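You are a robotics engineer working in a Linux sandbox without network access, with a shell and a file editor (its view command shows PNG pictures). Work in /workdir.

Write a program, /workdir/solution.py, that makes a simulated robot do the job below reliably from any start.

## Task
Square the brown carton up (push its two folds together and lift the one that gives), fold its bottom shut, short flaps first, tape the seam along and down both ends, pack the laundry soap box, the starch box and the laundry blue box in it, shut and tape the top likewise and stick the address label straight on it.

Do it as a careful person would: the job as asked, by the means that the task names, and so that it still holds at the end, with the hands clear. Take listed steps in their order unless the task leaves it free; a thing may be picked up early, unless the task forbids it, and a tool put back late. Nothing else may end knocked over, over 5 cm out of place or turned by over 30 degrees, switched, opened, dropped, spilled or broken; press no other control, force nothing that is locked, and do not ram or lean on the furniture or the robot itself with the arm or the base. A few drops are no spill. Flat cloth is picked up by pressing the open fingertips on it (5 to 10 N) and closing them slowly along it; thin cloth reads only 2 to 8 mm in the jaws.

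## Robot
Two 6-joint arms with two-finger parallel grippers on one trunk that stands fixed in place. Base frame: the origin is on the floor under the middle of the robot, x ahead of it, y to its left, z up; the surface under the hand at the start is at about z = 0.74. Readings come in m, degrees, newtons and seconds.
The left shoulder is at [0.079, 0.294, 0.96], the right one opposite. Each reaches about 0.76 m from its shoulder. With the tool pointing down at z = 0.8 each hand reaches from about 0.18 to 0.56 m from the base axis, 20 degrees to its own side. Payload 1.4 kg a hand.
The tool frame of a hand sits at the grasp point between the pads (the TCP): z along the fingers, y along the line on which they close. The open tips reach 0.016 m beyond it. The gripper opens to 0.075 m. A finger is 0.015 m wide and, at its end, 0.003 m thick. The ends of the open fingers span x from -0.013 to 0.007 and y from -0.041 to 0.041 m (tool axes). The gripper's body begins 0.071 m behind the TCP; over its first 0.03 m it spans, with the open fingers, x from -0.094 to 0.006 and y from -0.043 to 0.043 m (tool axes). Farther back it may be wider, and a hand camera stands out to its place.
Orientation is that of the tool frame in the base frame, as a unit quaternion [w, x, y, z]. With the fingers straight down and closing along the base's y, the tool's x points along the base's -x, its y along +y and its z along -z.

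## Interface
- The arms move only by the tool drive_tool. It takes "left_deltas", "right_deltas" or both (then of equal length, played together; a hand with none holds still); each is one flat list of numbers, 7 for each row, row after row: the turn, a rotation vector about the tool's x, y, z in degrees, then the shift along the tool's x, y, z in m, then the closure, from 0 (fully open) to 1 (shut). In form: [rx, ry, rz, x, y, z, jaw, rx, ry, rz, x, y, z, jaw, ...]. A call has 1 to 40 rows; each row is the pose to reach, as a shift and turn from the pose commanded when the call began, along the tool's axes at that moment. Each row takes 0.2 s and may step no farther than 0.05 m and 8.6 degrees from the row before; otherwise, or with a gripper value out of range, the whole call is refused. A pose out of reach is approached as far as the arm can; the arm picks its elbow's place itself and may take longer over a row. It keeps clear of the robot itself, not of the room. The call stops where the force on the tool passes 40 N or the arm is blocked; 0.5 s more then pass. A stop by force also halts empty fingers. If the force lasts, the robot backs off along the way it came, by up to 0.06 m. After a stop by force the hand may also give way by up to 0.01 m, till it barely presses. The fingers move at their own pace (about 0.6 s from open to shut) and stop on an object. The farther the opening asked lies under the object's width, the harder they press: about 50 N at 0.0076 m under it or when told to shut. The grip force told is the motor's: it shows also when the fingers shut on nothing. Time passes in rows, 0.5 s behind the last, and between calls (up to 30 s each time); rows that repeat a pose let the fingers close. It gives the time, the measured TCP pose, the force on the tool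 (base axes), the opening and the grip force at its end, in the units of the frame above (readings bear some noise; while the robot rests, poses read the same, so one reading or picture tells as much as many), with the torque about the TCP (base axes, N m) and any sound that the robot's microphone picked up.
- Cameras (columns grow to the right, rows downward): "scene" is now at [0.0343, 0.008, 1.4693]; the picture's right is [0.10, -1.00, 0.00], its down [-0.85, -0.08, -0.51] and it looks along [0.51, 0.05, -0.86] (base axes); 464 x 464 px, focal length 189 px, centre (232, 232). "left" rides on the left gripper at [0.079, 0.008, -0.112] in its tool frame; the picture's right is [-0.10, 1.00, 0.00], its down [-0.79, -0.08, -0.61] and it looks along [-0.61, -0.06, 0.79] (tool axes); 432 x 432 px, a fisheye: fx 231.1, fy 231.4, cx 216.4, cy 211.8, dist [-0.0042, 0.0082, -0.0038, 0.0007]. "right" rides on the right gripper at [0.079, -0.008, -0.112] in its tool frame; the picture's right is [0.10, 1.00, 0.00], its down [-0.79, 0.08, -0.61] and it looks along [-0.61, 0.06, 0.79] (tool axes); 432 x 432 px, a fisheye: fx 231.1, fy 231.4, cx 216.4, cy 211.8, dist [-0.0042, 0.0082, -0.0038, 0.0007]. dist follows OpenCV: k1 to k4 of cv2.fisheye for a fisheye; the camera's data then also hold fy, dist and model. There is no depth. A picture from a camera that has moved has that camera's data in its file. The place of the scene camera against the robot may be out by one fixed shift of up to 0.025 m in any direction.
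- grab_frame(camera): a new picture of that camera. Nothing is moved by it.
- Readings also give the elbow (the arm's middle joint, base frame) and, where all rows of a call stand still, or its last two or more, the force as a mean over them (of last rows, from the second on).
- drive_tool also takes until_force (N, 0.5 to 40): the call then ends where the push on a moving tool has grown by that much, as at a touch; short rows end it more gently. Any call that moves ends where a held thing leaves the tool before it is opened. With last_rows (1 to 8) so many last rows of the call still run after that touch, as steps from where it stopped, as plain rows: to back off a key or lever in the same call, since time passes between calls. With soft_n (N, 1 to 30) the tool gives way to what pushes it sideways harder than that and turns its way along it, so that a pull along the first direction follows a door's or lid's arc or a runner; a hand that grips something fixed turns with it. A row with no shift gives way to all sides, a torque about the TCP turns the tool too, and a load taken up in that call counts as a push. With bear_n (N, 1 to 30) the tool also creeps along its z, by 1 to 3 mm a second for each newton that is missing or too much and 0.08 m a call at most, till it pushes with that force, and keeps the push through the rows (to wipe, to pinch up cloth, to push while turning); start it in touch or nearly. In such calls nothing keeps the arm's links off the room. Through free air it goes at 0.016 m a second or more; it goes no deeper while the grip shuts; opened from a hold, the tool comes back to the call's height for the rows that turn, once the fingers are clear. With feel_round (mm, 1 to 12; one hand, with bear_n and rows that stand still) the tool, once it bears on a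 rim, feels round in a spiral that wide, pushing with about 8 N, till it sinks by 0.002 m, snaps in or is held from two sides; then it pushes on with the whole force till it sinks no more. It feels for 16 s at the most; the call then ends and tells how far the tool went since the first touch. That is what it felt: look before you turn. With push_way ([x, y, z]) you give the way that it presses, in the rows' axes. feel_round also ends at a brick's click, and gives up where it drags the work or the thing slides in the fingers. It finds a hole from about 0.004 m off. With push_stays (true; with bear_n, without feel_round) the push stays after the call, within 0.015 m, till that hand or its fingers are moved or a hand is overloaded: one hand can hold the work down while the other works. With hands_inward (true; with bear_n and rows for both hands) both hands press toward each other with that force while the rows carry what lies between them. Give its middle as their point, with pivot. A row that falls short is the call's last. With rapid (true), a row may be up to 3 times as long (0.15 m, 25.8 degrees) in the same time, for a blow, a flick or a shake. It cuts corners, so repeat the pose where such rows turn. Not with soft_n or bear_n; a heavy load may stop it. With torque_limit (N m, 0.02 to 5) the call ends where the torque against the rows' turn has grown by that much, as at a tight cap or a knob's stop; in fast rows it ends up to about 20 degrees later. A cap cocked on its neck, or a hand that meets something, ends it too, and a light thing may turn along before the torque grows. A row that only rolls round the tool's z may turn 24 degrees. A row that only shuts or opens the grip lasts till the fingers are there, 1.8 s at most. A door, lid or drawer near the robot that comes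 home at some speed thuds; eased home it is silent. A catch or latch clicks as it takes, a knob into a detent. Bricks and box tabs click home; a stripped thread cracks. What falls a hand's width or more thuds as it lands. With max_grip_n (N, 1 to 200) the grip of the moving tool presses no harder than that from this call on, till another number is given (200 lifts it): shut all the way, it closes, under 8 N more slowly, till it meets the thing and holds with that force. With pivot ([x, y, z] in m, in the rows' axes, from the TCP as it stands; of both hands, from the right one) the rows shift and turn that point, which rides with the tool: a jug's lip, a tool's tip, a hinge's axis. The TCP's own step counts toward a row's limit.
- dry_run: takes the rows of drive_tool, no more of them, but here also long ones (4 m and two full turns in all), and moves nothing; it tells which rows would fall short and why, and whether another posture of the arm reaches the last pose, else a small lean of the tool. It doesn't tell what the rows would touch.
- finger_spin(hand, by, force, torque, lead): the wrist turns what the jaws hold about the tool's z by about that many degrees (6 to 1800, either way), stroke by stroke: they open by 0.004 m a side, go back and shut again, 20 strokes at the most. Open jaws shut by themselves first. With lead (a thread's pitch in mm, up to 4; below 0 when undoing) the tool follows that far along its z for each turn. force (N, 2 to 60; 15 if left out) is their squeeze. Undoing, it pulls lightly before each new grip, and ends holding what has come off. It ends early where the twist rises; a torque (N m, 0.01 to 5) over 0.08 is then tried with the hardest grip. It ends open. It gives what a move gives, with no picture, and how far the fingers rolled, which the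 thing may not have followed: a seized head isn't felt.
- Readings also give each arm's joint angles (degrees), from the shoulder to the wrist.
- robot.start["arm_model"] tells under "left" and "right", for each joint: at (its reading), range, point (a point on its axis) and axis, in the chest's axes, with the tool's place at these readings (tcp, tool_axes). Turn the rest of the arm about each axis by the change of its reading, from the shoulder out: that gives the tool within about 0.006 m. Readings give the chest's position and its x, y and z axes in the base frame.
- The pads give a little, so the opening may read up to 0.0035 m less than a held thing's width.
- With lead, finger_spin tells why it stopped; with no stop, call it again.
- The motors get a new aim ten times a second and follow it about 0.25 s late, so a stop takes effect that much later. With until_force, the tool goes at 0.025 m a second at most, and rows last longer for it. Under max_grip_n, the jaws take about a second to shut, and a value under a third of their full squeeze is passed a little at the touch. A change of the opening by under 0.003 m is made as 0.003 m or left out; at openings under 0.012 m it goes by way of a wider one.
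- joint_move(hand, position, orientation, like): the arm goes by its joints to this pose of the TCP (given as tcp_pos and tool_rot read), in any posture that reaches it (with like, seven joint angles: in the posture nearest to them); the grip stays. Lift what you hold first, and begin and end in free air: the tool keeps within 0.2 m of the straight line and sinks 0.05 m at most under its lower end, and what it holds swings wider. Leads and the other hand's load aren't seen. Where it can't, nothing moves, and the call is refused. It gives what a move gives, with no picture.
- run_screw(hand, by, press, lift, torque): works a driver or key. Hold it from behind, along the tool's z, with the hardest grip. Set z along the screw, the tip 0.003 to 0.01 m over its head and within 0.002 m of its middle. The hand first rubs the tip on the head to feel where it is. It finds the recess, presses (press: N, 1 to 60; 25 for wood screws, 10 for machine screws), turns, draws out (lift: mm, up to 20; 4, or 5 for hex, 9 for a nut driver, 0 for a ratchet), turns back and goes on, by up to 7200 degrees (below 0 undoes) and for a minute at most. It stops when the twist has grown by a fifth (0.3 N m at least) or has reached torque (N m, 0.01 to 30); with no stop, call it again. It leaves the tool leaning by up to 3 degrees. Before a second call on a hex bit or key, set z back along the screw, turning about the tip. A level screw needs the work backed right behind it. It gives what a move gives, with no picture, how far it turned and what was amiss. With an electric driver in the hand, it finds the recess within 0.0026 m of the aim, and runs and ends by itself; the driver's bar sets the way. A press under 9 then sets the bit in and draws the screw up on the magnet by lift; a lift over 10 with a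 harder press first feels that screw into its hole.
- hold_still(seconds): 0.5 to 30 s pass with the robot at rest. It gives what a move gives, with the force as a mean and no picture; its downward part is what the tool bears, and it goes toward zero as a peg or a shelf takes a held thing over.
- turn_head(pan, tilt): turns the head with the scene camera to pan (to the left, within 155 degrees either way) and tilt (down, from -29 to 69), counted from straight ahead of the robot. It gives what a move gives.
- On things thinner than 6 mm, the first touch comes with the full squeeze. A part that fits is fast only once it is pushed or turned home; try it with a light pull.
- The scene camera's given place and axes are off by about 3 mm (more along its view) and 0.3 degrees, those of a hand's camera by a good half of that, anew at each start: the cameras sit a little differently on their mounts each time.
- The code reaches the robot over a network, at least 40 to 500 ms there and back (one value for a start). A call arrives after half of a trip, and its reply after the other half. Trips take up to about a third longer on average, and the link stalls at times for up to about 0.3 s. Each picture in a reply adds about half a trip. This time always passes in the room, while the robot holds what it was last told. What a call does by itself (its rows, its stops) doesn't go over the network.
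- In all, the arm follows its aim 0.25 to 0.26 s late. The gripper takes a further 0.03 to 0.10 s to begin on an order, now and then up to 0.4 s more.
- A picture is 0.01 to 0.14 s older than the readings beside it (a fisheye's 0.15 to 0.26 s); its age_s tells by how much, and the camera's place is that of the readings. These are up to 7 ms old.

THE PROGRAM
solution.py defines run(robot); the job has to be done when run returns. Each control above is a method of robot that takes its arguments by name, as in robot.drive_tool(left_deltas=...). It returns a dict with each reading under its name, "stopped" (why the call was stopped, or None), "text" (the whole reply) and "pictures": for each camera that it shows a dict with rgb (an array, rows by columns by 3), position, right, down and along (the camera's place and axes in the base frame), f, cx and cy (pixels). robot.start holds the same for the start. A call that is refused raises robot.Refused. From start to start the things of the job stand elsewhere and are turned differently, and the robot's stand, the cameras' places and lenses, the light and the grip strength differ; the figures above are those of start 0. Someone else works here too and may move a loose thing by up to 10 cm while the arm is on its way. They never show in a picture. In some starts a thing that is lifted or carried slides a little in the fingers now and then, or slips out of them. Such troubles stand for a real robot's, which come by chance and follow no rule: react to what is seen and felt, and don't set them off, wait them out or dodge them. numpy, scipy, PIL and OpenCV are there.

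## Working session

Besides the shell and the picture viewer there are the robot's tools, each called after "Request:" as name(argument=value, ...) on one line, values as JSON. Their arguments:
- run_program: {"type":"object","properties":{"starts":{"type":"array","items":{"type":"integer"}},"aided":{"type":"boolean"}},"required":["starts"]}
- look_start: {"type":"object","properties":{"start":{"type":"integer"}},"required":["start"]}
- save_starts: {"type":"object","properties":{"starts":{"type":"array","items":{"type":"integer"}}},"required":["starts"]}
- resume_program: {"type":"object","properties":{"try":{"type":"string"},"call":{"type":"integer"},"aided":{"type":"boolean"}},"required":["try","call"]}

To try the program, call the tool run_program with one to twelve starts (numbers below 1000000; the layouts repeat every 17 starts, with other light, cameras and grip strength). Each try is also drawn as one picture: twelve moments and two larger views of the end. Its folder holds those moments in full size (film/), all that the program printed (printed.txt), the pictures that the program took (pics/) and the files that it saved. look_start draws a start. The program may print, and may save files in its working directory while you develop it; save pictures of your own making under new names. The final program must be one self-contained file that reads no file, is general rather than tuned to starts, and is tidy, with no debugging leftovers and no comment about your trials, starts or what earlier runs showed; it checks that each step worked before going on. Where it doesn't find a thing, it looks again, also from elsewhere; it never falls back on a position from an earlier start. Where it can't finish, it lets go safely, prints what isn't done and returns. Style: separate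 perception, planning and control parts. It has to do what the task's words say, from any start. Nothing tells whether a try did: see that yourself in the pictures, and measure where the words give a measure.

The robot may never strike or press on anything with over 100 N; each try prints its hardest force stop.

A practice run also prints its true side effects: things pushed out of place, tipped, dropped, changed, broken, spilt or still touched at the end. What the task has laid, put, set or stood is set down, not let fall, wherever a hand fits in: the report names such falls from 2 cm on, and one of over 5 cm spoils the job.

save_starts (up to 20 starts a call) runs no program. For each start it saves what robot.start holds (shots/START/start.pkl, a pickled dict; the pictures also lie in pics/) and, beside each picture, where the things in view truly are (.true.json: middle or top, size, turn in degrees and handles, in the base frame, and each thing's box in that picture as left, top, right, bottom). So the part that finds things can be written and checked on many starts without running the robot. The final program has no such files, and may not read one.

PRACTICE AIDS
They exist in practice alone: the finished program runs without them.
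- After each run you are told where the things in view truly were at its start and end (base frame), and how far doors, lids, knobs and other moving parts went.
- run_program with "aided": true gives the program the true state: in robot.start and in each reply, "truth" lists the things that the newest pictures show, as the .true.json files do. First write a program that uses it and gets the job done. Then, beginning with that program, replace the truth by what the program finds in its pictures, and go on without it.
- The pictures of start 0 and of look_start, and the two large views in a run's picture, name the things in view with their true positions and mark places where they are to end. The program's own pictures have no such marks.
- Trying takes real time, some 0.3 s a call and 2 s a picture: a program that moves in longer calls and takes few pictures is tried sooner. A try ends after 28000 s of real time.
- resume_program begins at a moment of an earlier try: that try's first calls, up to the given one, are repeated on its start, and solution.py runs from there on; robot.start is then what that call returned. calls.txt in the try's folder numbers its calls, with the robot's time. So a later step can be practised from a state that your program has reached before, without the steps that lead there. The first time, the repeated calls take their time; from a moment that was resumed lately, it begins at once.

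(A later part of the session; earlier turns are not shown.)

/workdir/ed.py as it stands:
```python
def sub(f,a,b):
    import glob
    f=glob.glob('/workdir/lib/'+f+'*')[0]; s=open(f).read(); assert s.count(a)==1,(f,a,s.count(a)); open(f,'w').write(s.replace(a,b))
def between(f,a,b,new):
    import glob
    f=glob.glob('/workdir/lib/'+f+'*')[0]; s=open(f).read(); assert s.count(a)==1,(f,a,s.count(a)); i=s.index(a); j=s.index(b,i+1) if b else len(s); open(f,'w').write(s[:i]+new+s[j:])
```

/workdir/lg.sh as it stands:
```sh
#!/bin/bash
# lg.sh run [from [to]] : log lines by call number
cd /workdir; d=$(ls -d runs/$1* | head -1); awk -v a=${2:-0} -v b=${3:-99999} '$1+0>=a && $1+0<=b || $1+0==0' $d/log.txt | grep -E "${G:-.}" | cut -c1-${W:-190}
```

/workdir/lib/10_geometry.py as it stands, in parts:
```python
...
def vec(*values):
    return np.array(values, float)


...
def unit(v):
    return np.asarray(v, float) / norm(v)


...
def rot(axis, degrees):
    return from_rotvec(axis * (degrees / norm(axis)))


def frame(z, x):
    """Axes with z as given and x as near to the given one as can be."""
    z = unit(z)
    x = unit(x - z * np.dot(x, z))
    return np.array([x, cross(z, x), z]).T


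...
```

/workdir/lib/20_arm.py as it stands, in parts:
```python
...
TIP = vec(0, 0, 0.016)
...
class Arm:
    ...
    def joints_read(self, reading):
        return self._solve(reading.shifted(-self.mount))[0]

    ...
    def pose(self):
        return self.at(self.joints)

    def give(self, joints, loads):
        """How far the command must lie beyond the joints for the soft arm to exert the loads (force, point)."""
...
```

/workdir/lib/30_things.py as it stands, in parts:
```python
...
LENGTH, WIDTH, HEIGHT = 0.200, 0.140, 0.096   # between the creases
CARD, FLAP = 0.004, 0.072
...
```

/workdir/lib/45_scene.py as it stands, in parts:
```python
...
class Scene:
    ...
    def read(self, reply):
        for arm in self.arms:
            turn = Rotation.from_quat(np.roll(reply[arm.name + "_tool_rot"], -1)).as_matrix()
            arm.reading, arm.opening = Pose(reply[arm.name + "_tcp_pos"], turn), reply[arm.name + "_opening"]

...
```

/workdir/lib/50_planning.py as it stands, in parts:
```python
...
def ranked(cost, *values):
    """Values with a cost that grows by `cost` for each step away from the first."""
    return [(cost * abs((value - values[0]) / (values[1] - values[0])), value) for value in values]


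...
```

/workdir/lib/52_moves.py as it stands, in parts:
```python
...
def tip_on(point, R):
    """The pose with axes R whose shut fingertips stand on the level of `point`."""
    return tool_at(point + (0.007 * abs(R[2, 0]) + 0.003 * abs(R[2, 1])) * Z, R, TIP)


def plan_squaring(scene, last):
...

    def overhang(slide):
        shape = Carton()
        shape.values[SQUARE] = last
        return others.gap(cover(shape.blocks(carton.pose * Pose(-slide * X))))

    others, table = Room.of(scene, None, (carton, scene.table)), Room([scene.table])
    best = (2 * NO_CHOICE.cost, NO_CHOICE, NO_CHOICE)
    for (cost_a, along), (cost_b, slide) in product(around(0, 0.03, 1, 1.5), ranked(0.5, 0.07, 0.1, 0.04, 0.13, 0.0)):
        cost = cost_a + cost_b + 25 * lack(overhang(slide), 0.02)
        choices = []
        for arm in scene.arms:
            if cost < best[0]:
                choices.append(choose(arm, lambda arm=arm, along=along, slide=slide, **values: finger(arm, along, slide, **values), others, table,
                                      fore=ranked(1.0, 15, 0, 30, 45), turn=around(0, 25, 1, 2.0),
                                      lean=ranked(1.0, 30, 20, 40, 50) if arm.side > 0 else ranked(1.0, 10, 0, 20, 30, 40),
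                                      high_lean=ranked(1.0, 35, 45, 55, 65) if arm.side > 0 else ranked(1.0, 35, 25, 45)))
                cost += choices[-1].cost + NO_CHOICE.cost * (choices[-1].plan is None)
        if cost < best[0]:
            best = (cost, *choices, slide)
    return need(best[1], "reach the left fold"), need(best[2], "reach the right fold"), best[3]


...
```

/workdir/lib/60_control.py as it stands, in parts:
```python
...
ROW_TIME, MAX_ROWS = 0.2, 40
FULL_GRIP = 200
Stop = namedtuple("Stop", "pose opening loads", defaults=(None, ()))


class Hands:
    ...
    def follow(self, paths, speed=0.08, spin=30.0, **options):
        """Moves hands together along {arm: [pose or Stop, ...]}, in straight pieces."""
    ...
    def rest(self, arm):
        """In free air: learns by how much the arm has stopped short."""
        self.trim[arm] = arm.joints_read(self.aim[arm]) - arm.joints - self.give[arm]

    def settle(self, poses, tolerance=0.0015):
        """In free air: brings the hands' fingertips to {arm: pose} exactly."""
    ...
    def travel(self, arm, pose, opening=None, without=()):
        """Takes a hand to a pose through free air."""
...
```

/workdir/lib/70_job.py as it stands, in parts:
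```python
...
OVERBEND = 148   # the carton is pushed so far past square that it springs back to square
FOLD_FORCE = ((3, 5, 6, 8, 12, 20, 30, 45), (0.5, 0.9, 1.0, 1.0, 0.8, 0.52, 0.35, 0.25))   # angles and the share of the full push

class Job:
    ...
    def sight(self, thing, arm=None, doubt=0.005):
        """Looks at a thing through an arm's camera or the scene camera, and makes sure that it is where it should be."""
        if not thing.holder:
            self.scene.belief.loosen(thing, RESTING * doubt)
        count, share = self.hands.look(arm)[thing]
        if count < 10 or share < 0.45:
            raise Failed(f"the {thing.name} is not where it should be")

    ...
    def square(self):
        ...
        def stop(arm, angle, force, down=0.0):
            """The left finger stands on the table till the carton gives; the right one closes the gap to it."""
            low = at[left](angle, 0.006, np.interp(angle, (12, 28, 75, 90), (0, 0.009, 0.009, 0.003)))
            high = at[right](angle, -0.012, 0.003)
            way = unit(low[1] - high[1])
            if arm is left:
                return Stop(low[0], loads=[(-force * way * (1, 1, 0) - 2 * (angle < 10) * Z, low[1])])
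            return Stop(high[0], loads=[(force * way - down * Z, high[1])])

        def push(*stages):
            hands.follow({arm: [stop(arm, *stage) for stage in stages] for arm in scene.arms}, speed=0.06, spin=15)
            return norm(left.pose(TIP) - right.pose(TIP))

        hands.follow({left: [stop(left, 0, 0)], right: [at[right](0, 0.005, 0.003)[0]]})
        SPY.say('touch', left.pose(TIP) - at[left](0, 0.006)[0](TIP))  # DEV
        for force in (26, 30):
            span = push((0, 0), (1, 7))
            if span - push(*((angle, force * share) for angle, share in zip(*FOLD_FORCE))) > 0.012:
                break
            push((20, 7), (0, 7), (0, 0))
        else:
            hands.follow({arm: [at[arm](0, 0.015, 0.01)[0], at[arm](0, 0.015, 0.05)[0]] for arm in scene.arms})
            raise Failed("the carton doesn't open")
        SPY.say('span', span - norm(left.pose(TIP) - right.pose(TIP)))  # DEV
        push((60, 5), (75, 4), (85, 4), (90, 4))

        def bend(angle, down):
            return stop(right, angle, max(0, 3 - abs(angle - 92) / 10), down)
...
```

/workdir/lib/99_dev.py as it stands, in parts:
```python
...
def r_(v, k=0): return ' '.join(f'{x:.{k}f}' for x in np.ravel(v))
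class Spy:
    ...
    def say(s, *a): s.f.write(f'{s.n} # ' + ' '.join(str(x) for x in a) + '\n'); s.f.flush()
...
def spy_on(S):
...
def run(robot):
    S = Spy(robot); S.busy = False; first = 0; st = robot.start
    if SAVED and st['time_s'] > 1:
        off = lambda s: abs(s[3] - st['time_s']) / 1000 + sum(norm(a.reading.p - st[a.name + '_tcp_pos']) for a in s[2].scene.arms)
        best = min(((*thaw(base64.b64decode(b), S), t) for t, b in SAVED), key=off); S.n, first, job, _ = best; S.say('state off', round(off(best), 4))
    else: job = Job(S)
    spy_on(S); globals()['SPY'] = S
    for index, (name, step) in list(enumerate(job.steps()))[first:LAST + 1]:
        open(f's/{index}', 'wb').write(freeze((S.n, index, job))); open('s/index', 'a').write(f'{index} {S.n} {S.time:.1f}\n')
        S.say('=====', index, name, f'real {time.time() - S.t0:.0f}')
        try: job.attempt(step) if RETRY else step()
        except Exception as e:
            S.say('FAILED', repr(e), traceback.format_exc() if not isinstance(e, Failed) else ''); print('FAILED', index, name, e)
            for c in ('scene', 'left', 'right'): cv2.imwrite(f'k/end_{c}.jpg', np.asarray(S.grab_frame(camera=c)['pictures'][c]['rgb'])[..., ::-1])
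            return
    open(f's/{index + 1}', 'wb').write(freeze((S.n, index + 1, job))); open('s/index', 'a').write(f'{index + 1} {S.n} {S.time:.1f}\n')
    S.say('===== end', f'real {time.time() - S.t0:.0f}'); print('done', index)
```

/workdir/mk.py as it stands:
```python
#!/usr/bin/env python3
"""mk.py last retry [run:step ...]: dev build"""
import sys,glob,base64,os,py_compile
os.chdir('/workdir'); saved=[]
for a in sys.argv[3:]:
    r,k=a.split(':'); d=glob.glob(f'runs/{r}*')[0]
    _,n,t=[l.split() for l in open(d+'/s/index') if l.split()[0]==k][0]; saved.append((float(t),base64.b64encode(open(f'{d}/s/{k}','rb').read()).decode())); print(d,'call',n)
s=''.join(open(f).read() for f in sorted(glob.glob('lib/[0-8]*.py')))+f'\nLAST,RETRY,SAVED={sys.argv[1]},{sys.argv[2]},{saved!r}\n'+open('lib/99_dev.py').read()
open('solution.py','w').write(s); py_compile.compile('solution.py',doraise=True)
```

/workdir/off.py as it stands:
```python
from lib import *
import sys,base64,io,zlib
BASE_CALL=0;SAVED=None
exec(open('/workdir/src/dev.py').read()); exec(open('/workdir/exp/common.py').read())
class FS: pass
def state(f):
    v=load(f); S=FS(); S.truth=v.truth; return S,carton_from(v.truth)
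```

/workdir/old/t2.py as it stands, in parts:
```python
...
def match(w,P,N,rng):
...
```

```bash
cd /workdir && ls runs | tr '\n' ' '; echo; grep blocked runs/027_start0/log.txt | cut -c1-400; for r in runs/058* runs/059* runs/060*; do echo == $r; grep -v look $r/log.txt | sed 's/B0,0,-0,0 T0,0,-0,0//' | tail -9 | cut -c1-150; done 2>/dev/null | head -100
```

```text
002_start12 003_start12 004_start12 005_start0 006_start0 006_start12 006_start9 007_start0 008_start0 009_start0 010_start0 011_start0 012_start0 013_start0 014_start0 015_start0 016_start0 017_start0 018_start0 019_start0 020_start0 021_start0 022_start0 023_start0 024_start0 025_start0 026_start0 027_start0 028_start0 029_start0 030_start0 031_start0 032_start0 033_start0 034_start0 035_start0 036_start0 037_start0 038_start0 039_start0 040_start0 041_start0 042_start0 043_start0 044_start0 045_start0 046_start0 047_start0 048_start0 049_start0 050_start0 051_start0 052_start0 053_start0 054_start0 055_start0 056_start0 057_start0 058_start0 059_start0 060_start0 060_start1 060_start10 060_start11 060_start2 060_start3 060_start4 060_start5 060_start6 060_start7 060_start8 060_start9 061_start0 061_start12 061_start14 061_start9 062_start14 063_start14 064_start14 
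72 drive_tool {'left_deltas': 13, 'right_deltas': 13} t=97.9 stop=stopped in row 1 (left hand): the arm was blocked (forearm on the other arm); the commanded pose is now the measured one
     !! stops so far: 1 | stopped in row 1 (left hand): the arm was blocked (forearm on the other arm); the commanded pose is now the measured one
73 drive_tool {'left_deltas': 13, 'right_deltas': 13} t=98.8 stop=stopped in row 1 (left hand): the arm was blocked (forearm on the other arm); the commanded pose is now the measured one
     !! stops so far: 2 | stopped in row 1 (left hand): the arm was blocked (forearm on the other arm); the commanded pose is now the measured one
74 drive_tool {'left_deltas': 16, 'right_deltas': 16} t=99.8 stop=stopped in row 2 (left hand): the arm was blocked (forearm on the other arm); the commanded pose is now the measured one
     !! stops so far: 3 | stopped in row 2 (left hand): the arm was blocked (forearm on the other arm); the commanded pose is now the measured one
77 drive_tool {'left_deltas': 20, 'right_deltas': 20} t=102.1 stop=stopped in row 2 (left hand): the arm was blocked (forearm on the other arm); the commanded pose is now the measured one
     !! stops so far: 4 | stopped in row 2 (left hand): the arm was blocked (forearm on the other arm); the commanded pose is now the measured one
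79 drive_tool {'left_deltas': 24, 'right_deltas': 24} t=103.4 stop=stopped in row 1 (left hand): the arm was blocked (arm near the other arm); the commanded pose is now the measured one
     !! stops so far: 5 | stopped in row 1 (left hand): the arm was blocked (arm near the other arm); the commanded pose is now the measured one
== runs/058_start0
298 grab_frame {'camera': 'scene'} t=None stop=None
# [ 0.   -0.03  0.14] {'centre': [0.463, 0.205, 0.932], 'size': [0.076, 0.114, 0.0], 'yaw': -71.0, 'tilt': 28, 'foot_top_z': [0.908, 0.955]} [-0.8 -1.
299 grab_frame {'camera': 'left'} t=None stop=None
300 drive_tool {'right_deltas': 20} t=433.9 stop=None
     R p=[0.4764, 0.0809, 0.9555] F=[-2.6, -1.8, 0.5] o=0.0724
301 hold_still {'seconds': 0.5} t=435.2 stop=None
     L p=[0.4015, 0.1863, 0.9622] F=[-0.5, -0.7, -1.4] o=0.0
     R p=[0.4761, 0.0812, 0.9554] F=[-2.9, -1.9, 0.8] o=0.0724
302 grab_frame {'camera': 'right'} t=None stop=None
== runs/059_start0
# open (array([0.001, 0.026, 0.004]), [-97.0, 3, [0.909, 0.917]])
320 drive_tool {'left_deltas': 6} t=457.9 stop=None
     L p=[0.3773, -0.0963, 0.9357] F=[1.5, -3.3, 4.3] o=0.0129
321 grab_frame {'camera': 'right'} t=None stop=None
# back (array([-0.027,  0.027,  0.017]), [-97.0, 9, [0.919, 0.932]])
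322 drive_tool {'left_deltas': 6} t=460.2 stop=None
     L p=[0.3549, -0.0936, 0.9738] F=[1.3, -0.6, -1.4] o=0.0136
323 grab_frame {'camera': 'right'} t=None stop=None
# up (array([-0.008,  0.026, -0.   ]), [-97.0, 1, [0.909, 0.91]]) [0.473, -0.06, 0.859] yaw=173.0 tilt=90
== runs/060_start0
15 drive_tool {'right_deltas': 7} t=20.3 stop=None
     R p=[0.4694, -0.2869, 0.8834] F=[-3.1, 0.5, 0.0] o=0.0749
16 grab_frame {'camera': 'right'} t=None stop=None
17 drive_tool {'right_deltas': 5} t=22.5 stop=None
     R p=[0.5089, -0.4587, 0.91] F=[-6.0, 2.4, -0.5] o=0.0749
18 grab_frame {'camera': 'right'} t=None stop=None
19 grab_frame {'camera': 'scene'} t=None stop=None
20 drive_tool {'right_deltas': 7} t=25.4 stop=None
     R p=[0.2506, -0.4197, 0.9987] F=[1.9, -1.3, 1.5] o=0.0749
== runs/060_start1
1 drive_tool {'right_deltas': 7} t=2.2 stop=None
     R p=[0.2494, -0.4206, 1.0009] F=[2.3, -1.1, 1.4] o=0.0751
2 drive_tool {'left_deltas': 7} t=4.5 stop=None
     L p=[0.2496, 0.421, 0.9995] F=[0.9, 0.2, 0.5] o=0.0751
3 turn_head {'pan': -10, 'tilt': 50} t=6.1 stop=None
4 grab_frame {'camera': 'scene'} t=None stop=None
5 grab_frame {'camera': 'left'} t=None stop=None
6 grab_frame {'camera': 'right'} t=None stop=None
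== runs/060_start10
15 drive_tool {'right_deltas': 9} t=16.9 stop=None
     R p=[0.4323, -0.155, 0.8834] F=[-2.5, -1.2, 0.2] o=0.0751
16 grab_frame {'camera': 'right'} t=None stop=None
17 drive_tool {'right_deltas': 6} t=18.8 stop=None
     R p=[0.4035, -0.41, 0.9057] F=[3.0, -1.5, 0.5] o=0.0751
18 grab_frame {'camera': 'right'} t=None stop=None
19 grab_frame {'camera': 'scene'} t=None stop=None
20 drive_tool {'right_deltas': 5} t=20.7 stop=None
     R p=[0.2507, -0.4214, 0.9982] F=[2.3, 0.0, 1.1] o=0.0751
== runs/060_start11
1 drive_tool {'left_deltas': 6} t=1.8 stop=None
     L p=[0.2491, 0.4211, 0.9982] F=[2.0, 1.1, 0.4] o=0.075
2 drive_tool {'right_deltas': 8} t=4.1 stop=None
     R p=[0.2511, -0.4212, 1.0023] F=[2.1, -1.0, 1.2] o=0.075
3 turn_head {'pan': -10, 'tilt': 50} t=5.5 stop=None
4 grab_frame {'camera': 'scene'} t=None stop=None
5 grab_frame {'camera': 'left'} t=None stop=None
6 grab_frame {'camera': 'right'} t=None stop=None
== runs/060_start2
13 drive_tool {'right_deltas': 6} t=17.6 stop=None
     R p=[0.459, -0.5022, 0.883] F=[-4.5, 1.9, -0.2] o=0.075
14 grab_frame {'camera': 'right'} t=None stop=None
15 drive_tool {'right_deltas': 7} t=20.3 stop=None
     R p=[0.5538, -0.6664, 0.9115] F=[-5.8, 4.2, -0.5] o=0.075
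16 grab_frame {'camera': 'right'} t=None stop=None
17 grab_frame {'camera': 'scene'} t=None stop=None
18 drive_tool {'right_deltas': 10} t=23.9 stop=None
     R p=[0.2513, -0.42, 1.0] F=[1.9, -0.6, 1.0] o=0.075
== runs/060_start3
15 drive_tool {'right_deltas': 7} t=19.4 stop=None
     R p=[0.4966, -0.3484, 0.8803] F=[-5.2, 1.1, -1.4] o=0.075
16 grab_frame {'camera': 'right'} t=None stop=None
17 drive_tool {'right_deltas': 4} t=21.1 stop=None
     R p=[0.4588, -0.5151, 0.9107] F=[-4.3, 2.9, -0.5] o=0.075
18 grab_frame {'camera': 'right'} t=None stop=None
19 grab_frame {'camera': 'scene'} t=None stop=None
20 drive_tool {'right_deltas': 6} t=23.2 stop=None
     R p=[0.2543, -0.4203, 1.0023] F=[2.3, -0.5, 0.7] o=0.075
== runs/060_start4
15 drive_tool {'right_deltas': 7} t=18.8 stop=None
     R p=[0.5061, -0.3894, 0.8801] F=[-5.9, 1.4, -1.0] o=0.075
16 grab_frame {'camera': 'right'} t=None stop=None
17 drive_tool {'right_deltas': 3} t=20.1 stop=None
     R p=[0.5057, -0.5096, 0.9108] F=[-2.1, 1.7, -1.4] o=0.075
18 grab_frame {'camera': 'right'} t=None stop=None
19 grab_frame {'camera': 'scene'} t=None stop=None
20 drive_tool {'right_deltas': 7} t=22.3 stop=None
     R p=[0.2489, -0.4192, 0.9987] F=[1.9, 0.1, 1.6] o=0.075
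== runs/060_start5
15 drive_tool {'right_deltas': 9} t=21.2 stop=None
     R p=[0.5642, -0.2659, 0.8832] F=[5.0, 0.6, 0.1] o=0.075
16 grab_frame {'camera': 'right'} t=None stop=None
17 drive_tool {'right_deltas': 6} t=23.4 stop=None
     R p=[0.5058, -0.513, 0.9079] F=[1.7, -0.3, -1.4] o=0.075
18 grab_frame {'camera': 'right'} t=None stop=None
19 grab_frame {'camera': 'scene'} t=None stop=None
20 drive_tool {'right_deltas': 7} t=26.0 stop=None
     R p=[0.2511, -0.4209, 0.9999] F=[3.0, -0.3, 1.0] o=0.075
== runs/060_start6
1 drive_tool {'right_deltas': 7} t=2.1 stop=None
```

```bash
cd /workdir && for i in 1 2 3 4 5 6 7 8; do echo "--- e$i"; grep -c "" exp/e$i.py; done; grep -l "sq" exp/e*.py | tr '\n' ' '; sed -n 1,60p exp/e1.py
```

```text
--- e1
34
--- e2
28
--- e3
34
--- e4
22
--- e5
14
--- e6
12
--- e7
14
--- e8
19
exp/e20.py exp/e21.py exp/e27.py def cam_pose(hand, eye, target, roll=None):
    """tool pose that has the camera at eye, seeing target 15 deg above the fingers; best roll"""
    best=None
    d=unit(np.array(target)-eye)
    for r in range(0,360,10):
        R=rot(d,r)@frame(d,X+0.3*Y+.1*Z)@rot(Y,8)
        P=Pose(np.array(eye)-R@vec(0.079,0.008*SIDE[hand],-0.112),R)
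        m=reach_margin(hand,P)
        low=min(P([[0,0,0.02],[-0.1,0.05,-0.07],[-0.1,-0.05,-0.07],[0.1,0,-0.11]])[:,2])
        if low<0.80: continue
        if best is None or m>best[0]: best=(m,P)
    return best
def run(robot):
    S=Spy(robot); A=Arms(S)
    A.swing('left',Pose([0.25,0.45,1.0],DOWN))
    def see(h,eye,t):
        b=cam_pose(h,eye,t)
        S.say(eye,t,b and b[0])
        if b and b[0]>2:
            try: A.swing(h,b[1]); A.wait(0.5); A.look(h)
            except S.Refused as e: S.say(e)
    see('right',[0.58,-0.3,0.98],[0.8,-0.3,0.9])
    see('right',[0.58,-0.12,0.98],[0.8,-0.12,0.9])
    see('right',[0.58,-0.3,0.92],[0.76,-0.3,0.8])
    see('right',[0.58,-0.12,0.92],[0.76,-0.12,0.8])
    see('right',[0.5,-0.55,0.97],[0.55,-0.55,0.78])
    see('right',[0.56,-0.42,0.94],[0.58,-0.55,0.78])
    see('right',[0.45,-0.42,0.94],[0.48,-0.55,0.78])
    see('right',[0.5,-0.68,0.94],[0.55,-0.55,0.78])
    see('right',[0.4,-0.68,0.94],[0.48,-0.55,0.78])
    see('right',[0.45,-0.35,0.88],[0.55,-0.55,0.79])
    A.swing('right',Pose([0.25,-0.45,1.0],DOWN))
    S.turn_head(pan=30,tilt=15); A.look('scene')
    S.turn_head(pan=-40,tilt=50); A.look('scene')
```

```bash
cd /workdir && grep -n -i "lean\|tilt\|force\|F=" old/t21.py | head -30; python3 - <<'E'
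from ed import *
sub('99',"""    spy_on(S); globals()['SPY'] = S
""","""    spy_on(S); globals()['SPY'] = S
    if 'experiment' in globals():
        try: return experiment(job)
        except Exception as e: return S.say('FAILED', repr(e), traceback.format_exc())
""")
s=open('mk.py').read()
s=s.replace("+open('lib/99_dev.py').read()","+open('lib/99_dev.py').read()+(open(os.environ['EXP']).read() if 'EXP' in os.environ else '')")
open('mk.py','w').write(s)
E
cat > exp/x1.py <<'E'


def experiment(job):
    scene, hands, carton = job.scene, job.hands, job.scene.carton
    left, right = scene.arms
    def at(arm, lean, out, up, fore=15):
        fold = vec(LENGTH / 2, -CARD, 0) if arm.side > 0 else vec(-LENGTH / 2 - WIDTH, 0, 0)
        point = carton.pose(fold + vec(arm.side * (out + 0.003), up - WIDTH / 2, 0))
        return tip_on(point, carton.pose.R @ rot(Z, -arm.side * lean) @ rot(X, -fore) @ frame(-Y, -Z)), point
    way = unit(carton.pose.x)
    def tips(): return r_(1000 * (left.pose(TIP) - at(left, 0, 0, 0)[1]) @ carton.pose.R) + ' | ' + r_(1000 * (right.pose(TIP) - at(right, 0, 0, 0)[1]) @ carton.pose.R)
    for ll, rl, up in ((45, 10, 0.003), (45, 30, 0.003), (45, 30, 0.006), (45, 45, 0.003), (20, 30, 0.003), (45, 17, 0.003)):
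        SPY.say('CONFIG', ll, rl, up)
        try:
            for arm, lean in ((left, ll), (right, rl)):
                hands.travel(arm, at(arm, lean, 0.015, 0.04)[0], 0)
                job.sight(carton, arm, 0.008)
            hands.settle({left: at(left, ll, 0.007, 0.008)[0], right: at(right, rl, 0.007, 0.008)[0]}, 0.002)
            def stop(force, lift):
                lo, hi = at(left, ll, 0.004, 0), at(right, rl, -0.006, up + lift)
                return {left: [Stop(lo[0], loads=[(-min(force, 17) * way - (2 + force / 3) * Z, lo[1])])], right: [Stop(hi[0], loads=[(force * way, hi[1])])]}
            hands.follow({left: stop(0, 0)[left], right: [at(right, rl, 0.005, up)[0]]})
            for force, lift in ((2, 0), (7, 0.001), (11, 0.004), (15, 0.008), (19, 0.012), (23, 0.015), (26, 0.018)):
                hands.follow(stop(force, lift), speed=0.06, spin=15); SPY.say(force, tips())
                if SPY.truth['brown carton left wall']['now'] > 4.5: break
            hands.follow(stop(0, 0), speed=0.06, spin=15)
        except Failed as e: SPY.say(e)
        hands.follow({left: [at(left, ll, 0.015, 0.02)[0], at(left, ll, 0.015, 0.04)[0]], right: [at(right, rl, 0.015, 0.01)[0], at(right, rl, 0.015, 0.04)[0]]})
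E
EXP=exp/x1.py ./mk.py 6 0 061_start0:2
```

```text
6:        if 'gun' in t['name']: print(t['centre'],t['yaw'],t.get('tilt'),Pose(t['centre'],rot(Z,t['yaw'])).inv()(t['handles'][0]))
13:        return np.r_[(R@HANDLE-np.subtract(t['handles'][0],t['centre']))*1000,np.degrees(np.arccos(R[2,2]))-t['tilt'],0.05*w]
18:    if 'blue tape gun' not in v.truth or 'tilt' not in v.truth['blue tape gun']: continue
19:    G=AA.error['right'].true(Pose.from_quaternion(r['right_tcp_pos'],r['right_tool_rot']))*GRIP.inv(); T,w=gun_truth(v.truth['blue tape gun'],G); F=seam(C,BOTTOM)
20:    print(f[5:8],f[-13:-4],F.inv()(G(ROLLER)).round(3),F.inv()(T(ROLLER)).round(3),(F.R.T@w).round(1),v.truth['blue tape gun']['tilt'],v.truth['blue tape gun']['yaw'],r['right_force'],r['right_wrist_torque'])
runs/061_start0 call 20
```

Request:
resume_program(try="061_start0", call=20, aided=true)

```text
start 0: the program ran to its end; ended at 132 s after 75 calls; force stops 1, the hardest at 46 N; side effects: none; picture: runs/065_start0/film.png
truly, at the start (base frame, m): brown carton middle [0.445, -0.088, 0.742], turned -88.0 degrees; laundry soap box middle [0.358, 0.17, 0.755], turned -145.0 degrees; brown carton inside top [0.403, -0.09, 0.813], turned -88.0 degrees; starch box middle [0.535, 0.088, 0.758], turned -168.0 degrees; laundry blue box middle [0.346, 0.267, 0.757], turned 44.0 degrees; address label middle [0.499, 0.217, 0.815], turned -71.0 degrees; brown carton left bottom flap middle [0.364, -0.061, 0.748], turned to 0.0 degrees (shut 90.0, open 0.0); label feeder middle [0.523, 0.225, 0.777], turned -71.0 degrees; brown carton front bottom flap middle [0.361, -0.092, 0.742], turned to 0.0 degrees (shut 90.0, open 0.0); brown carton left wall middle [0.444, -0.058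, 0.748], turned to 2.0 degrees (shut 90.0, open 0.0); brown carton back bottom flap middle [0.366, -0.231, 0.751], turned to 0.0 degrees (shut 90.0, open 0.0); brown carton back wall middle [0.45, -0.228, 0.751], turned to 178.0 degrees (shut 90.0, open 0.0); brown carton left top flap middle [0.524, -0.055, 0.748], turned to 0.0 degrees (shut 90.0, open 0.0); brown carton front top flap middle [0.529, -0.085, 0.742], turned to 0.0 degrees (shut 90.0, open 0.0); brown carton back top flap middle [0.534, -0.225, 0.751], turned to 0.0 degrees (shut 90.0, open 0.0)
truly, at the end (base frame, m): brown carton middle [0.453, -0.061, 0.742], turned -88.0 degrees; laundry soap box middle [0.358, 0.17, 0.755], turned -145.0 degrees; brown carton inside top [0.411, -0.062, 0.813], turned -88.0 degrees; starch box middle [0.535, 0.088, 0.758], turned -168.0 degrees; laundry blue box middle [0.346, 0.267, 0.757], turned 44.0 degrees; address label middle [0.492, 0.223, 0.815], turned -76.0 degrees; brown carton right wall middle [0.458, -0.231, 0.744], turned to 2.0 degrees (shut 90.0, open 0.0); brown carton left wall middle [0.452, -0.031, 0.748], turned to 2.0 degrees (shut 90.0, open 0.0); brown carton right bottom flap middle [0.378, -0.233, 0.744], turned to -0.0 degrees (shut 90.0, open 0.0); brown carton left bottom flap middle [0.372, -0.033, 0.748], turned to 0.0 degrees (shut 90.0, open 0.0); brown carton back wall middle [0.457, -0.201, 0.751], turned to 178.0 degrees (shut 90.0, open 0.0); brown carton left top flap middle [0.532, -0.028, 0.748], turned to 0.0 degrees (shut 90.0, open 0.0); brown carton back bottom flap middle [0.373, -0.203, 0.751], turned to 0.0 degrees (shut 90.0, open 0.0); brown carton front bottom flap middle [0.369, -0.063, 0.742], turned to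 0.0 degrees (shut 90.0, open 0.0); brown carton back top flap middle [0.54, -0.198, 0.751], turned to 0.0 degrees (shut 90.0, open 0.0); brown carton front top flap middle [0.536, -0.058, 0.742], turned to 0.0 degrees (shut 90.0, open 0.0)
truly, parts that move: brown carton left bottom flap turns from 90 (shut) to 0 (open) degrees: 0 at the start, 0 to 0 on the way, 0 at the end; brown carton front bottom flap turns from 90 (shut) to 0 (open) degrees: 0 at the start, 0 to 0 on the way, 0 at the end; brown carton left wall turns from 90 (shut) to 0 (open) degrees: 2 at the start, 2 to 6.5 on the way, 2 at the end; brown carton back bottom flap turns from 90 (shut) to 0 (open) degrees: 0 at the start, 0 to 0 on the way, 0 at the end; brown carton back wall turns from 90 (shut) to 0 (open) degrees: 178 at the start, 173.5 to 178 on the way, 178 at the end; brown carton left top flap turns from 90 (shut) to 0 (open) degrees: 0 at the start, 0 to 0 on the way, 0 at the end; brown carton front top flap turns from 90 (shut) to 0 (open) degrees: 0 at the start, 0 to 0 on the way, 0 at the end; brown carton back top flap turns from 90 (shut) to 0 (open) degrees: 0 at the start, 0 to 0 on the way, 0 at the end
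```

```bash
cd /workdir && python3 - <<'E'
import re,glob
L=open(sorted(glob.glob('runs/065*'))[0]+'/log.txt').read().split('\n')
for i,l in enumerate(L):
    if '# CONFIG' in l or 'FAILED' in l or 'stopped' in l and '#' in l: print(l[:200])
    elif re.match(r'\d+ # \d+ ',l):
        p=L[i-1]; print('   ',l.split('# ')[1], re.findall(r'F ([^o]*)o',p), re.findall(r'sq\d+',p), re.findall(r'@.*',p))
E
```

```text
20 # CONFIG 45 10 0.003
    2 5 2 -2 | 10 3 -3 ['-3 4 6 ', '2 -1 -1 '] [] ['@0.445 -0.082 0.742 y-88 t0']
    7 3 3 -2 | 12 5 -2 ['-2 8 6 ', '2 -7 -1 '] [] ['@0.446 -0.082 0.742 y-88 t0']
    11 1 3 -3 | 12 8 -0 ['-2 12 6 ', '-1 -11 0 '] [] ['@0.447 -0.083 0.743 y-88 t1']
    15 -0 3 -3 | 14 11 -1 ['-2 15 7 ', '4 -14 -0 '] ['sq5'] ['@0.447 -0.084 0.742 y-88 t0']
33 # CONFIG 45 30 0.003
    2 4 1 -3 | 9 5 -1 ['-1 3 4 ', '4 -4 -1 '] [] ['@0.447 -0.078 0.742 y-88 t0']
    7 2 1 -4 | 11 5 -1 ['-0 8 4 ', '2 -6 0 '] [] []
    11 1 2 -4 | 12 8 -1 ['1 11 5 ', '2 -10 -1 '] [] ['@0.447 -0.078 0.743 y-88 t0']
    15 0 2 -4 | 14 12 -1 ['1 13 7 ', '2 -14 -1 '] ['sq4'] ['@0.447 -0.078 0.742 y-88 t0']
    19 -0 2 -4 | 15 17 -2 ['-2 18 9 ', '0 -16 0 '] ['sq6'] []
47 # CONFIG 45 30 0.006
    2 5 2 -3 | 9 7 -4 ['1 3 3 ', '2 -2 -2 '] [] ['@0.448 -0.071 0.742 y-88 t0']
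    7 3 2 -3 | 11 9 -3 ['-2 6 4 ', '-1 -5 -0 '] [] ['@0.448 -0.072 0.742 y-88 t0']
    11 2 2 -3 | 11 12 -3 ['-2 11 5 ', '-0 -8 1 '] [] ['@0.449 -0.072 0.743 y-88 t1']
    15 1 2 -4 | 12 15 -2 ['0 13 7 ', '3 -14 -1 '] ['sq5'] ['@0.449 -0.073 0.742 y-88 t0']
60 # CONFIG 45 45 0.003
    2 5 2 -2 | 9 6 -2 ['0 2 4 ', '3 -3 -2 '] [] ['@0.450 -0.067 0.742 y-88 t0']
    7 4 2 -2 | 11 6 -3 ['-1 7 4 ', '1 -5 0 '] [] []
    11 1 2 -2 | 12 10 -2 ['-2 10 4 ', '1 -9 -0 '] ['sq3'] []
    15 0 2 -1 | 13 14 -2 ['1 14 7 ', '2 -14 -2 '] ['sq5'] ['@0.450 -0.068 0.742 y-88 t0']
73 # CONFIG 20 30 0.003
    2 5 1 -2 | 9 5 -3 ['-4 4 4 ', '0 -1 -1 '] [] ['@0.452 -0.061 0.742 y-89 t0']
    7 4 1 -3 | 11 6 -4 ['-3 8 3 ', '-1 -6 -0 '] [] ['@0.452 -0.060 0.742 y-89 t0']
    11 2 2 -2 | 13 9 -3 ['-2 12 7 ', '2 -9 -2 '] [] ['@0.452 -0.060 0.743 y-89 t0']
    15 1 2 -3 | 14 13 -4 ['-4 16 8 ', '2 -13 -1 '] ['sq5'] ['@0.452 -0.060 0.742 y-89 t0']
86 # CONFIG 45 17 0.003
94 # a move was stopped: stopped in row 2 (left hand): the force on the tool passed its limit at 46 N (the readings are from after the stop); the commanded pose is now the measured one
```

```bash
cd /workdir && W=170 ./lg.sh 065_start0 84 96 | cut -c1-170; tail -6 runs/065_start0/lag.txt | cut -c1-200
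```

```text
84 t117 drive L3 R3 L[0.436 0.033 0.764 F -4 16 8 o0.0] R[0.451 -0.302 0.765 F 2 -13 -1 o0.0] sq5 @0.452 -0.060 0.742 y-89 t0
84 # 15 1 2 -3 | 14 13 -4
85 t119 drive L5 R5 L[0.437 0.037 0.763 F -3 2 2 o0.0] R[0.456 -0.311 0.758 F -2 1 1 o0.0] sq2 @0.453 -0.061 0.742 y-88 t0
86 t121 drive L5 R5 L[0.439 0.047 0.802 F -0 -0 -2 o0.0] R[0.455 -0.332 0.793 F -1 0 -1 o0.0] 
86 # CONFIG 45 17 0.003
87 t122 drive L5 L[0.439 0.057 0.802 F -3 0 2 o0.0] 
88 look left carton 113/0.89 [-1 6 -0] feeder 48/0.90 starch 35/0.50 [-0 7 -0] A 2 0 0 0 0 0 0 0 0
89 t124 drive R3 R[0.455 -0.323 0.796 F 3 -0 -1 o0.0] 
90 look right gun 56/0.48 carton 89/0.86 [-3 6 -0] A 2 0 0 0 0 0 0 0 0
91 t126 drive L4 R4 L[0.444 0.051 0.779 F -5 0 10 o0.0] R[0.456 -0.315 0.768 F -1 0 0 o0.0] 
92 t127 drive L2 R2 L[0.444 0.051 0.776 F -6 -3 12 o0.0] R[0.455 -0.315 0.767 F 1 0 1 o0.0] 
93 t129 drive L2 L[0.445 0.051 0.775 F -2 -6 11 o0.0] 
94 t130 drive L2 R2 L[0.445 0.049 0.775 F 0 -2 2 o0.0] R[0.453 -0.314 0.761 F 1 -0 -1 o0.0]  !! stopped in row 2 (left hand): the force on the tool passed its limit at 46
94 # a move was stopped: stopped in row 2 (left hand): the force on the tool passed its limit at 46 N (the readings are from after the stop); the commanded pose is now th
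95 t132 drive L5 R5 L[0.440 0.066 0.797 F 0 -1 -2 o0.0] R[0.454 -0.324 0.797 F 0 0 -3 o0.0] 
91 -1.0 -8.33 39.87 101.93 26.41 72.57 -10.60 0.06 0.16 0.22 -0.50 0.36 0.41 0.68 1.99 1.98 -4.56 0.19 1.00 0.00 0.00 0.00 0.00 0.00 0.00
92 1.0 17.89 43.12 114.97 -17.23 54.09 37.26 -0.35 0.87 0.31 2.43 2.35 1.15 0.00 0.00 0.00 0.00 0.00 0.00 0.00 0.00 0.00 0.00 0.00 0.00
92 -1.0 -8.31 39.87 102.35 25.97 72.57 -10.58 -0.06 0.34 0.08 -0.27 0.20 0.31 0.00 0.00 0.00 0.00 0.00 0.00 0.00 0.00 0.00 0.00 0.00 0.00
93 1.0 17.88 43.16 115.20 -17.77 54.38 37.35 -0.52 0.84 0.50 4.11 3.42 1.75 0.00 0.00 0.00 0.00 0.00 0.00 0.00 0.00 0.00 0.00 0.00 0.00
95 1.0 16.47 37.86 116.05 -10.22 54.94 36.87 0.07 -0.71 -0.18 0.29 -0.15 -0.09 -0.77 -4.93 0.33 6.09 0.43 -0.12 0.00 0.00 0.00 0.00 0.00 0.00
95 -1.0 -9.42 36.31 100.26 32.13 72.63 -11.53 -0.10 -0.02 -0.32 0.47 -0.43 -0.27 -0.63 -4.09 -2.12 6.32 -0.19 -0.78 0.00 0.00 0.00 0.00 0.00 0.00
```

```bash
cd /workdir && python3 - <<'E'
from ed import *
sub('70',"FOLD_FORCE = ((3, 5, 6, 8, 12, 20, 30, 45), (0.5, 0.9, 1.0, 1.0, 0.8, 0.52, 0.35, 0.25))   # angles and the share of the full push",
 "FOLD_FORCE = ((1, 7), (2, 11), (3.5, 15), (5, 18), (8, 18), (13, 15), (20, 12), (30, 8.5), (45, 6.5))   # the carton's angle and the push")
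sub('70',"""            low = at[left](angle, 0.006, np.interp(angle, (12, 28, 75, 90), (0, 0.009, 0.009, 0.003)))
            high = at[right](angle, -0.012, 0.003)""","""            low = at[left](angle, 0.004, np.interp(angle, (13, 28, 75, 90), (0, 0.009, 0.009, 0.003)))
            high = at[right](angle, -0.008, 0.003)""")
sub('70',"loads=[(-force * way * (1, 1, 0) - 2 * (angle < 10) * Z, low[1])])","loads=[(-min(force, 18) * way * (1, 1, 0) - (1 + force / 3) * (angle < 10) * Z, low[1])])")
sub('70',"""        for force in (26, 30):
            span = push((0, 0), (1, 7))
            if span - push(*((angle, force * share) for angle, share in zip(*FOLD_FORCE))) > 0.012:
                break
            push((20, 7), (0, 7), (0, 0))""","""        for effort in (1.0, 1.3):
            span = push((0, 0), (0, 4))
            if span - push(*((angle, effort * force) for angle, force in FOLD_FORCE)) > 0.012:
                break
            push((20, 5), (0, 5), (0, 0))""")
sub('52',"lean=ranked(1.0, 30, 20, 40, 50) if arm.side > 0 else ranked(1.0, 10, 0, 20, 30, 40),","lean=ranked(1.0, 38, 30, 46) + [(5.0, 22)],")
sub('52',"ranked(0.5, 0.07, 0.1, 0.04, 0.13, 0.0)","ranked(0.5, 0.0, 0.035, 0.07, 0.1, 0.13)")
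sub('60',"self.trim[arm] = arm.joints_read(self.aim[arm]) - arm.joints - self.give[arm]","self.trim[arm] = np.clip(arm.joints_read(self.aim[arm]) - arm.joints - self.give[arm], -MAX_TRIM, MAX_TRIM)")
sub('60',"FULL_GRIP = 200\n","FULL_GRIP = 200\nMAX_TRIM = vec(0.8, 1.2, 1.2, 4, 3, 3)\n")
E
cat fake.py | head -50; ./mk.py 6 0 061_start0:2 061_start9:2 061_start12:2 061_start14:2
```

```text
"""kinematic dry run: fake.py layouts..."""
from off1 import *
import inspect,traceback
class SPY:
    say=staticmethod(lambda *a:0)
import dev; dev.SPY=SPY
class Fake:
    class Refused(Exception): pass
    def __init__(s,job): s.job=job; s.t=0; s.n=0; s.out=[]
    def reply(s):
        r={'text':'heard: snap','stopped':None}
        for a in s.job.scene.arms:
            p=a.reading_at(a.joints_read(s.cmd[a])-s.job.hands.give[a]); r[a.name+'_tcp_pos']=p.p; r[a.name+'_tool_rot']=np.roll(Rotation.from_matrix(p.R).as_quat(),1); r[a.name+'_opening']=s.o[a]; r[a.name+'_force']=[0,0,0]
        return r
    def drive_tool(s,**k):
        s.n+=1
        for a in s.job.scene.arms:
            if a.name+'_deltas' in k:
                rows=np.reshape(k[a.name+'_deltas'],(-1,7)); P=[s.cmd[a]*Pose(r[3:6],from_rotvec(r[:3])) for r in rows]
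                J=np.array([a.joints_read(p) for p in P]); m=min((J-JOINT_LOW).min(),(JOINT_HIGH-J).min(),J[:,2].min()-16)
                who=[f.function for f in inspect.stack() if f.filename.endswith('job.py')][-1]
                if m<1: s.out.append(f'{who}:{a.name[0]}m{m:.0f}j{np.argmin(np.minimum(J-JOINT_LOW-[0,0,14,0,0,0],JOINT_HIGH-J).min(0))+1}')
                for p,q in zip([s.cmd[a]]+P,P):
                    d=p.gap(q)
                    if d[0]>0.05 or d[1]>8.6: s.out.append(f'{who}: row too long {d}')
                s.cmd[a]=P[-1]; o=0.075*(1-rows[-1,6])
                if o>0.001 or s.job.hands.jaw[a]>0.001:
                    w=[f.frame.f_locals['width'] for f in inspect.stack() if 'width' in f.frame.f_locals]; s.o[a]=o if o>0.001 or 'max_grip_n' not in k else w[0] if w else 0 if 'label' in who else 0.003
        s.t+=0.2*len(rows)+0.9; return s.reply()
    def hold_still(s,seconds): s.t+=seconds; return s.reply()
    def turn_head(s,**k): return s.reply()
def one(s):
    S=scene_of(s); J=Job.__new__(Job); J.scene=S; R=Fake(J); J.hands=Hands(R,S); J.gun_home=J.gun_rest=None; J.packed=[]; R.cmd={a:a.reading for a in S.arms}; R.o={a:0.075 for a in S.arms}
    def look(arm=None): R.t+=1.3; return {t:(100,0.9) for t in S.marks}
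    J.hands.look=look; t=time.time()
    for i,(name,step) in list(enumerate(J.steps()))[1:]:
        try: step()
        except Failed as e: R.out.append(f'FAILED {i} {name}: {e} @'+' '.join(f'{f.name}:{f.lineno}' for f in traceback.extract_tb(e.__traceback__)[1:])); break
    return f'{s} sim {R.t:.0f} calls {R.n} real {time.time()-t:.0f} '+' '.join(dict.fromkeys(R.out))
if __name__=='__main__':
    from multiprocessing import Pool
    for o in Pool(2).imap(one,[int(a) for a in sys.argv[1:]] or range(12)): print(o,flush=True)
runs/061_start0 call 20
runs/061_start9 call 20
runs/061_start12 call 20
runs/061_start14 call 20
```

Request:
resume_program(try="061_start14", call=20, aided=true)

```text
start 14: the program ran to its end; ended at 89 s after 23 calls; force stops 0; side effects: none; picture: runs/066_start14/film.png
truly, at the start (base frame, m): brown carton middle [0.337, -0.164, 0.742], turned -75.0 degrees; laundry soap box middle [0.468, 0.249, 0.755], turned -4.0 degrees; brown carton inside top [0.296, -0.175, 0.813], turned -75.0 degrees; starch box middle [0.333, 0.058, 0.758], turned 55.0 degrees; laundry blue box middle [0.322, 0.25, 0.757], turned -122.0 degrees; address label middle [0.505, 0.065, 0.815], turned -85.0 degrees; brown carton left wall middle [0.329, -0.135, 0.748], turned to 2.0 degrees (shut 90.0, open 0.0); brown carton left top flap middle [0.406, -0.114, 0.748], turned to 0.0 degrees (shut 90.0, open 0.0); brown carton front top flap middle [0.418, -0.142, 0.742], turned to 0.0 degrees (shut 90.0, open 0.0); brown carton left bottom flap middle [0.252, -0.156, 0.748], turned to 0.0 degrees (shut 90.0, open 0.0); brown carton front bottom flap middle [0.256, -0.186, 0.742], turned to 0.0 degrees (shut 90.0, open 0.0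); brown carton back wall middle [0.373, -0.299, 0.751], turned to 178.0 degrees (shut 90.0, open 0.0); brown carton back top flap middle [0.454, -0.278, 0.751], turned to 0.0 degrees (shut 90.0, open 0.0); brown carton back bottom flap middle [0.292, -0.321, 0.751], turned to 0.0 degrees (shut 90.0, open 0.0); label feeder middle [0.531, 0.067, 0.777], turned -85.0 degrees; blue tape gun middle [0.438, -0.503, 0.769], turned 5.0 degrees
truly, at the end (base frame, m): brown carton middle [0.344, -0.186, 0.742], turned -82.0 degrees; laundry soap box middle [0.468, 0.249, 0.755], turned -4.0 degrees; starch box middle [0.333, 0.058, 0.758], turned 55.0 degrees; laundry blue box middle [0.322, 0.25, 0.757], turned -122.0 degrees; address label middle [0.505, 0.065, 0.815], turned -85.0 degrees; brown carton back bottom flap middle [0.266, -0.226, 0.883], turned to 0.0 degrees (shut 90.0, open 0.0); brown carton left bottom flap middle [0.252, -0.111, 0.813], turned to 0.0 degrees (shut 90.0, open 0.0); brown carton back wall middle [0.349, -0.214, 0.883], turned to 101.8 degrees (shut 90.0, open 0.0); brown carton right bottom flap middle [0.282, -0.312, 0.812], turned to -0.0 degrees (shut 90.0, open 0.0); brown carton front bottom flap middle [0.261, -0.198, 0.742], turned to 0.1 degrees (shut 90.0, open 0.0); brown carton left wall middle [0.331, -0.099, 0.813], turned to 78.2 degrees (shut 90.0, open 0.0); brown carton right wall middle [0.361, -0.301, 0.812], turned to 78.2 degrees (shut 90.0, open 0.0); brown carton back top flap middle [0.431, -0.202, 0.883], turned to 0.0 degrees (shut 90.0, open 0.0); brown carton left top flap middle [0.411, -0.088, 0.812], turned to 1.2 degrees (shut 90.0, open 0.0); label feeder middle [0.531, 0.067, 0.777], turned -85.0 degrees
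truly, parts that move: brown carton left wall turns from 90 (shut) to 0 (open) degrees: 2 at the start, 2 to 96 on the way, 78.2 at the end; brown carton left top flap turns from 90 (shut) to 0 (open) degrees: 0 at the start, 0 to 4.2 on the way, 1.2 at the end; brown carton front top flap turns from 90 (shut) to 0 (open) degrees: 0 at the start, 0 to 0 on the way, 0 at the end; brown carton left bottom flap turns from 90 (shut) to 0 (open) degrees: 0 at the start, 0 to 0 on the way, 0 at the end; brown carton front bottom flap turns from 90 (shut) to 0 (open) degrees: 0 at the start, 0 to 0.1 on the way, 0.1 at the end; brown carton back wall turns from 90 (shut) to 0 (open) degrees: 178 at the start, 84 to 178 on the way, 101.8 at the end; brown carton back top flap turns from 90 (shut) to 0 (open) degrees: 0 at the start, 0 to 0 on the way, 0 at the end; brown carton back bottom flap turns from 90 (shut) to 0 (open) degrees: 0 at the start, 0 to 0 on the way, 0 at the end
FAILED 3 stand the carton with its bottom up a move was stopped: out of reach
```

```bash
cd /workdir && W=200 ./lg.sh 066_start14 | cut -c1-220
```

```text
20 # state off 0.0013
20 # ===== 2 square the carton up real 0
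20 # plan_squaring left c3.5 fore=15 turn=-25 lean=30 high_lean=35 right c2.1 fore=30 turn=0 lean=30 high_lean=35 (1s)
21 t36 drive L28 L[0.315 -0.050 0.807 F -1 1 1 o0.0] 
22 look left carton 152/0.92 [14 -8 -0] starch 83/0.81 [15 -6 0] A 2 0 0 0 0 0 0 0 0
23 t39 drive R12 R[0.397 -0.428 0.808 F 0 1 2 o0.0] sq2 B0,0,0,0 T0,0,0,0 @0.337 -0.164 0.742 y-75 t0
24 look right gun 115/0.81 [14 -6 -0] carton 103/0.89 [12 -5 -0] A 2 0 0 0 0 0 0 0 0
25 t41 drive L4 R4 L[0.303 -0.049 0.781 F 0 0 2 o0.0] R[0.391 -0.420 0.775 F -0 0 1 o0.0] 
26 look left carton 124/0.89 [13 -7 -0] starch 85/0.86 [14 -5 0] A 2 0 0 0 0 0 0 0 0
27 look right gun 91/0.57 [14 -7 -0] carton 92/0.91 [12 -6 -0] A 2 0 0 0 0 0 0 0 0
28 t43 drive L2 R2 L[0.302 -0.056 0.768 F -0 2 1 o0.0] R[0.392 -0.416 0.761 F -0 -1 -0 o0.0] 
29 t44 drive R2 R[0.391 -0.416 0.761 F -2 1 -0 o0.0] 
30 t46 drive R2 R[0.394 -0.417 0.764 F -0 1 0 o0.0] 
31 t47 drive L2 R2 L[0.301 -0.058 0.761 F -3 8 10 o0.0] R[0.393 -0.414 0.761 F -0 0 1 o0.0] 
31 # touch [-0.002  0.     0.001]
32 t48 drive L5 R5 L[0.301 -0.059 0.761 F -1 11 11 o0.0] R[0.389 -0.401 0.759 F 3 -5 -1 o0.0] @0.335 -0.157 0.742 y-75 t0
33 t53 drive L19 R19 L[0.308 -0.067 0.769 F -4 8 -0 o0.0] R[0.377 -0.368 0.856 F 2 -6 2 o0.0] sq49 @0.339 -0.167 0.746 y-77 t2
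33 # span 0.029073844775820257
34 t55 drive L9 R9 L[0.316 -0.094 0.765 F -1 5 0 o0.0] R[0.360 -0.297 0.896 F 1 -4 1 o0.0] sq95 T3,0,0,0 @0.342 -0.197 0.745 y-81 t2
35 t57 drive R3 R[0.359 -0.296 0.894 F -1 -3 8 o0.0] sq96 T4,0,0,0
36 t59 drive L6 L[0.304 -0.060 0.799 F 2 -2 -2 o0.0] sq95 T1,0,0,0 @0.342 -0.197 0.742 y-81 t0
37 t63 drive L20 L[0.109 0.532 0.999 F 0 1 0 o0.0] sq96
38 t70 drive R30 R[0.380 -0.366 0.922 F -3 2 -0 o0.0] sq78 @0.344 -0.186 0.742 y-82 t0
39 look scene carton 69/0.80 [13 -6 -0] A 79 0 0 0 0 0 0 0 0
39 # ===== 3 stand the carton with its bottom up real 59
39 # goal [ 0.41 -0.19  0.86] 128
39 # plan_work_place right c29.6 camera=-1 skew=12 bend=-45 ease=0.5 (13s)
40 t88 drive R18 R[0.200 -0.190 0.912 F 0 2 -0 o75.0]  !! right hand out of reach, approached as far as the arm can: row 17 (row 17: the arm would meet the robot's body; short by 0.036 m and 8.0 degre
40 # FAILED Failed('a move was stopped: out of reach') 
```

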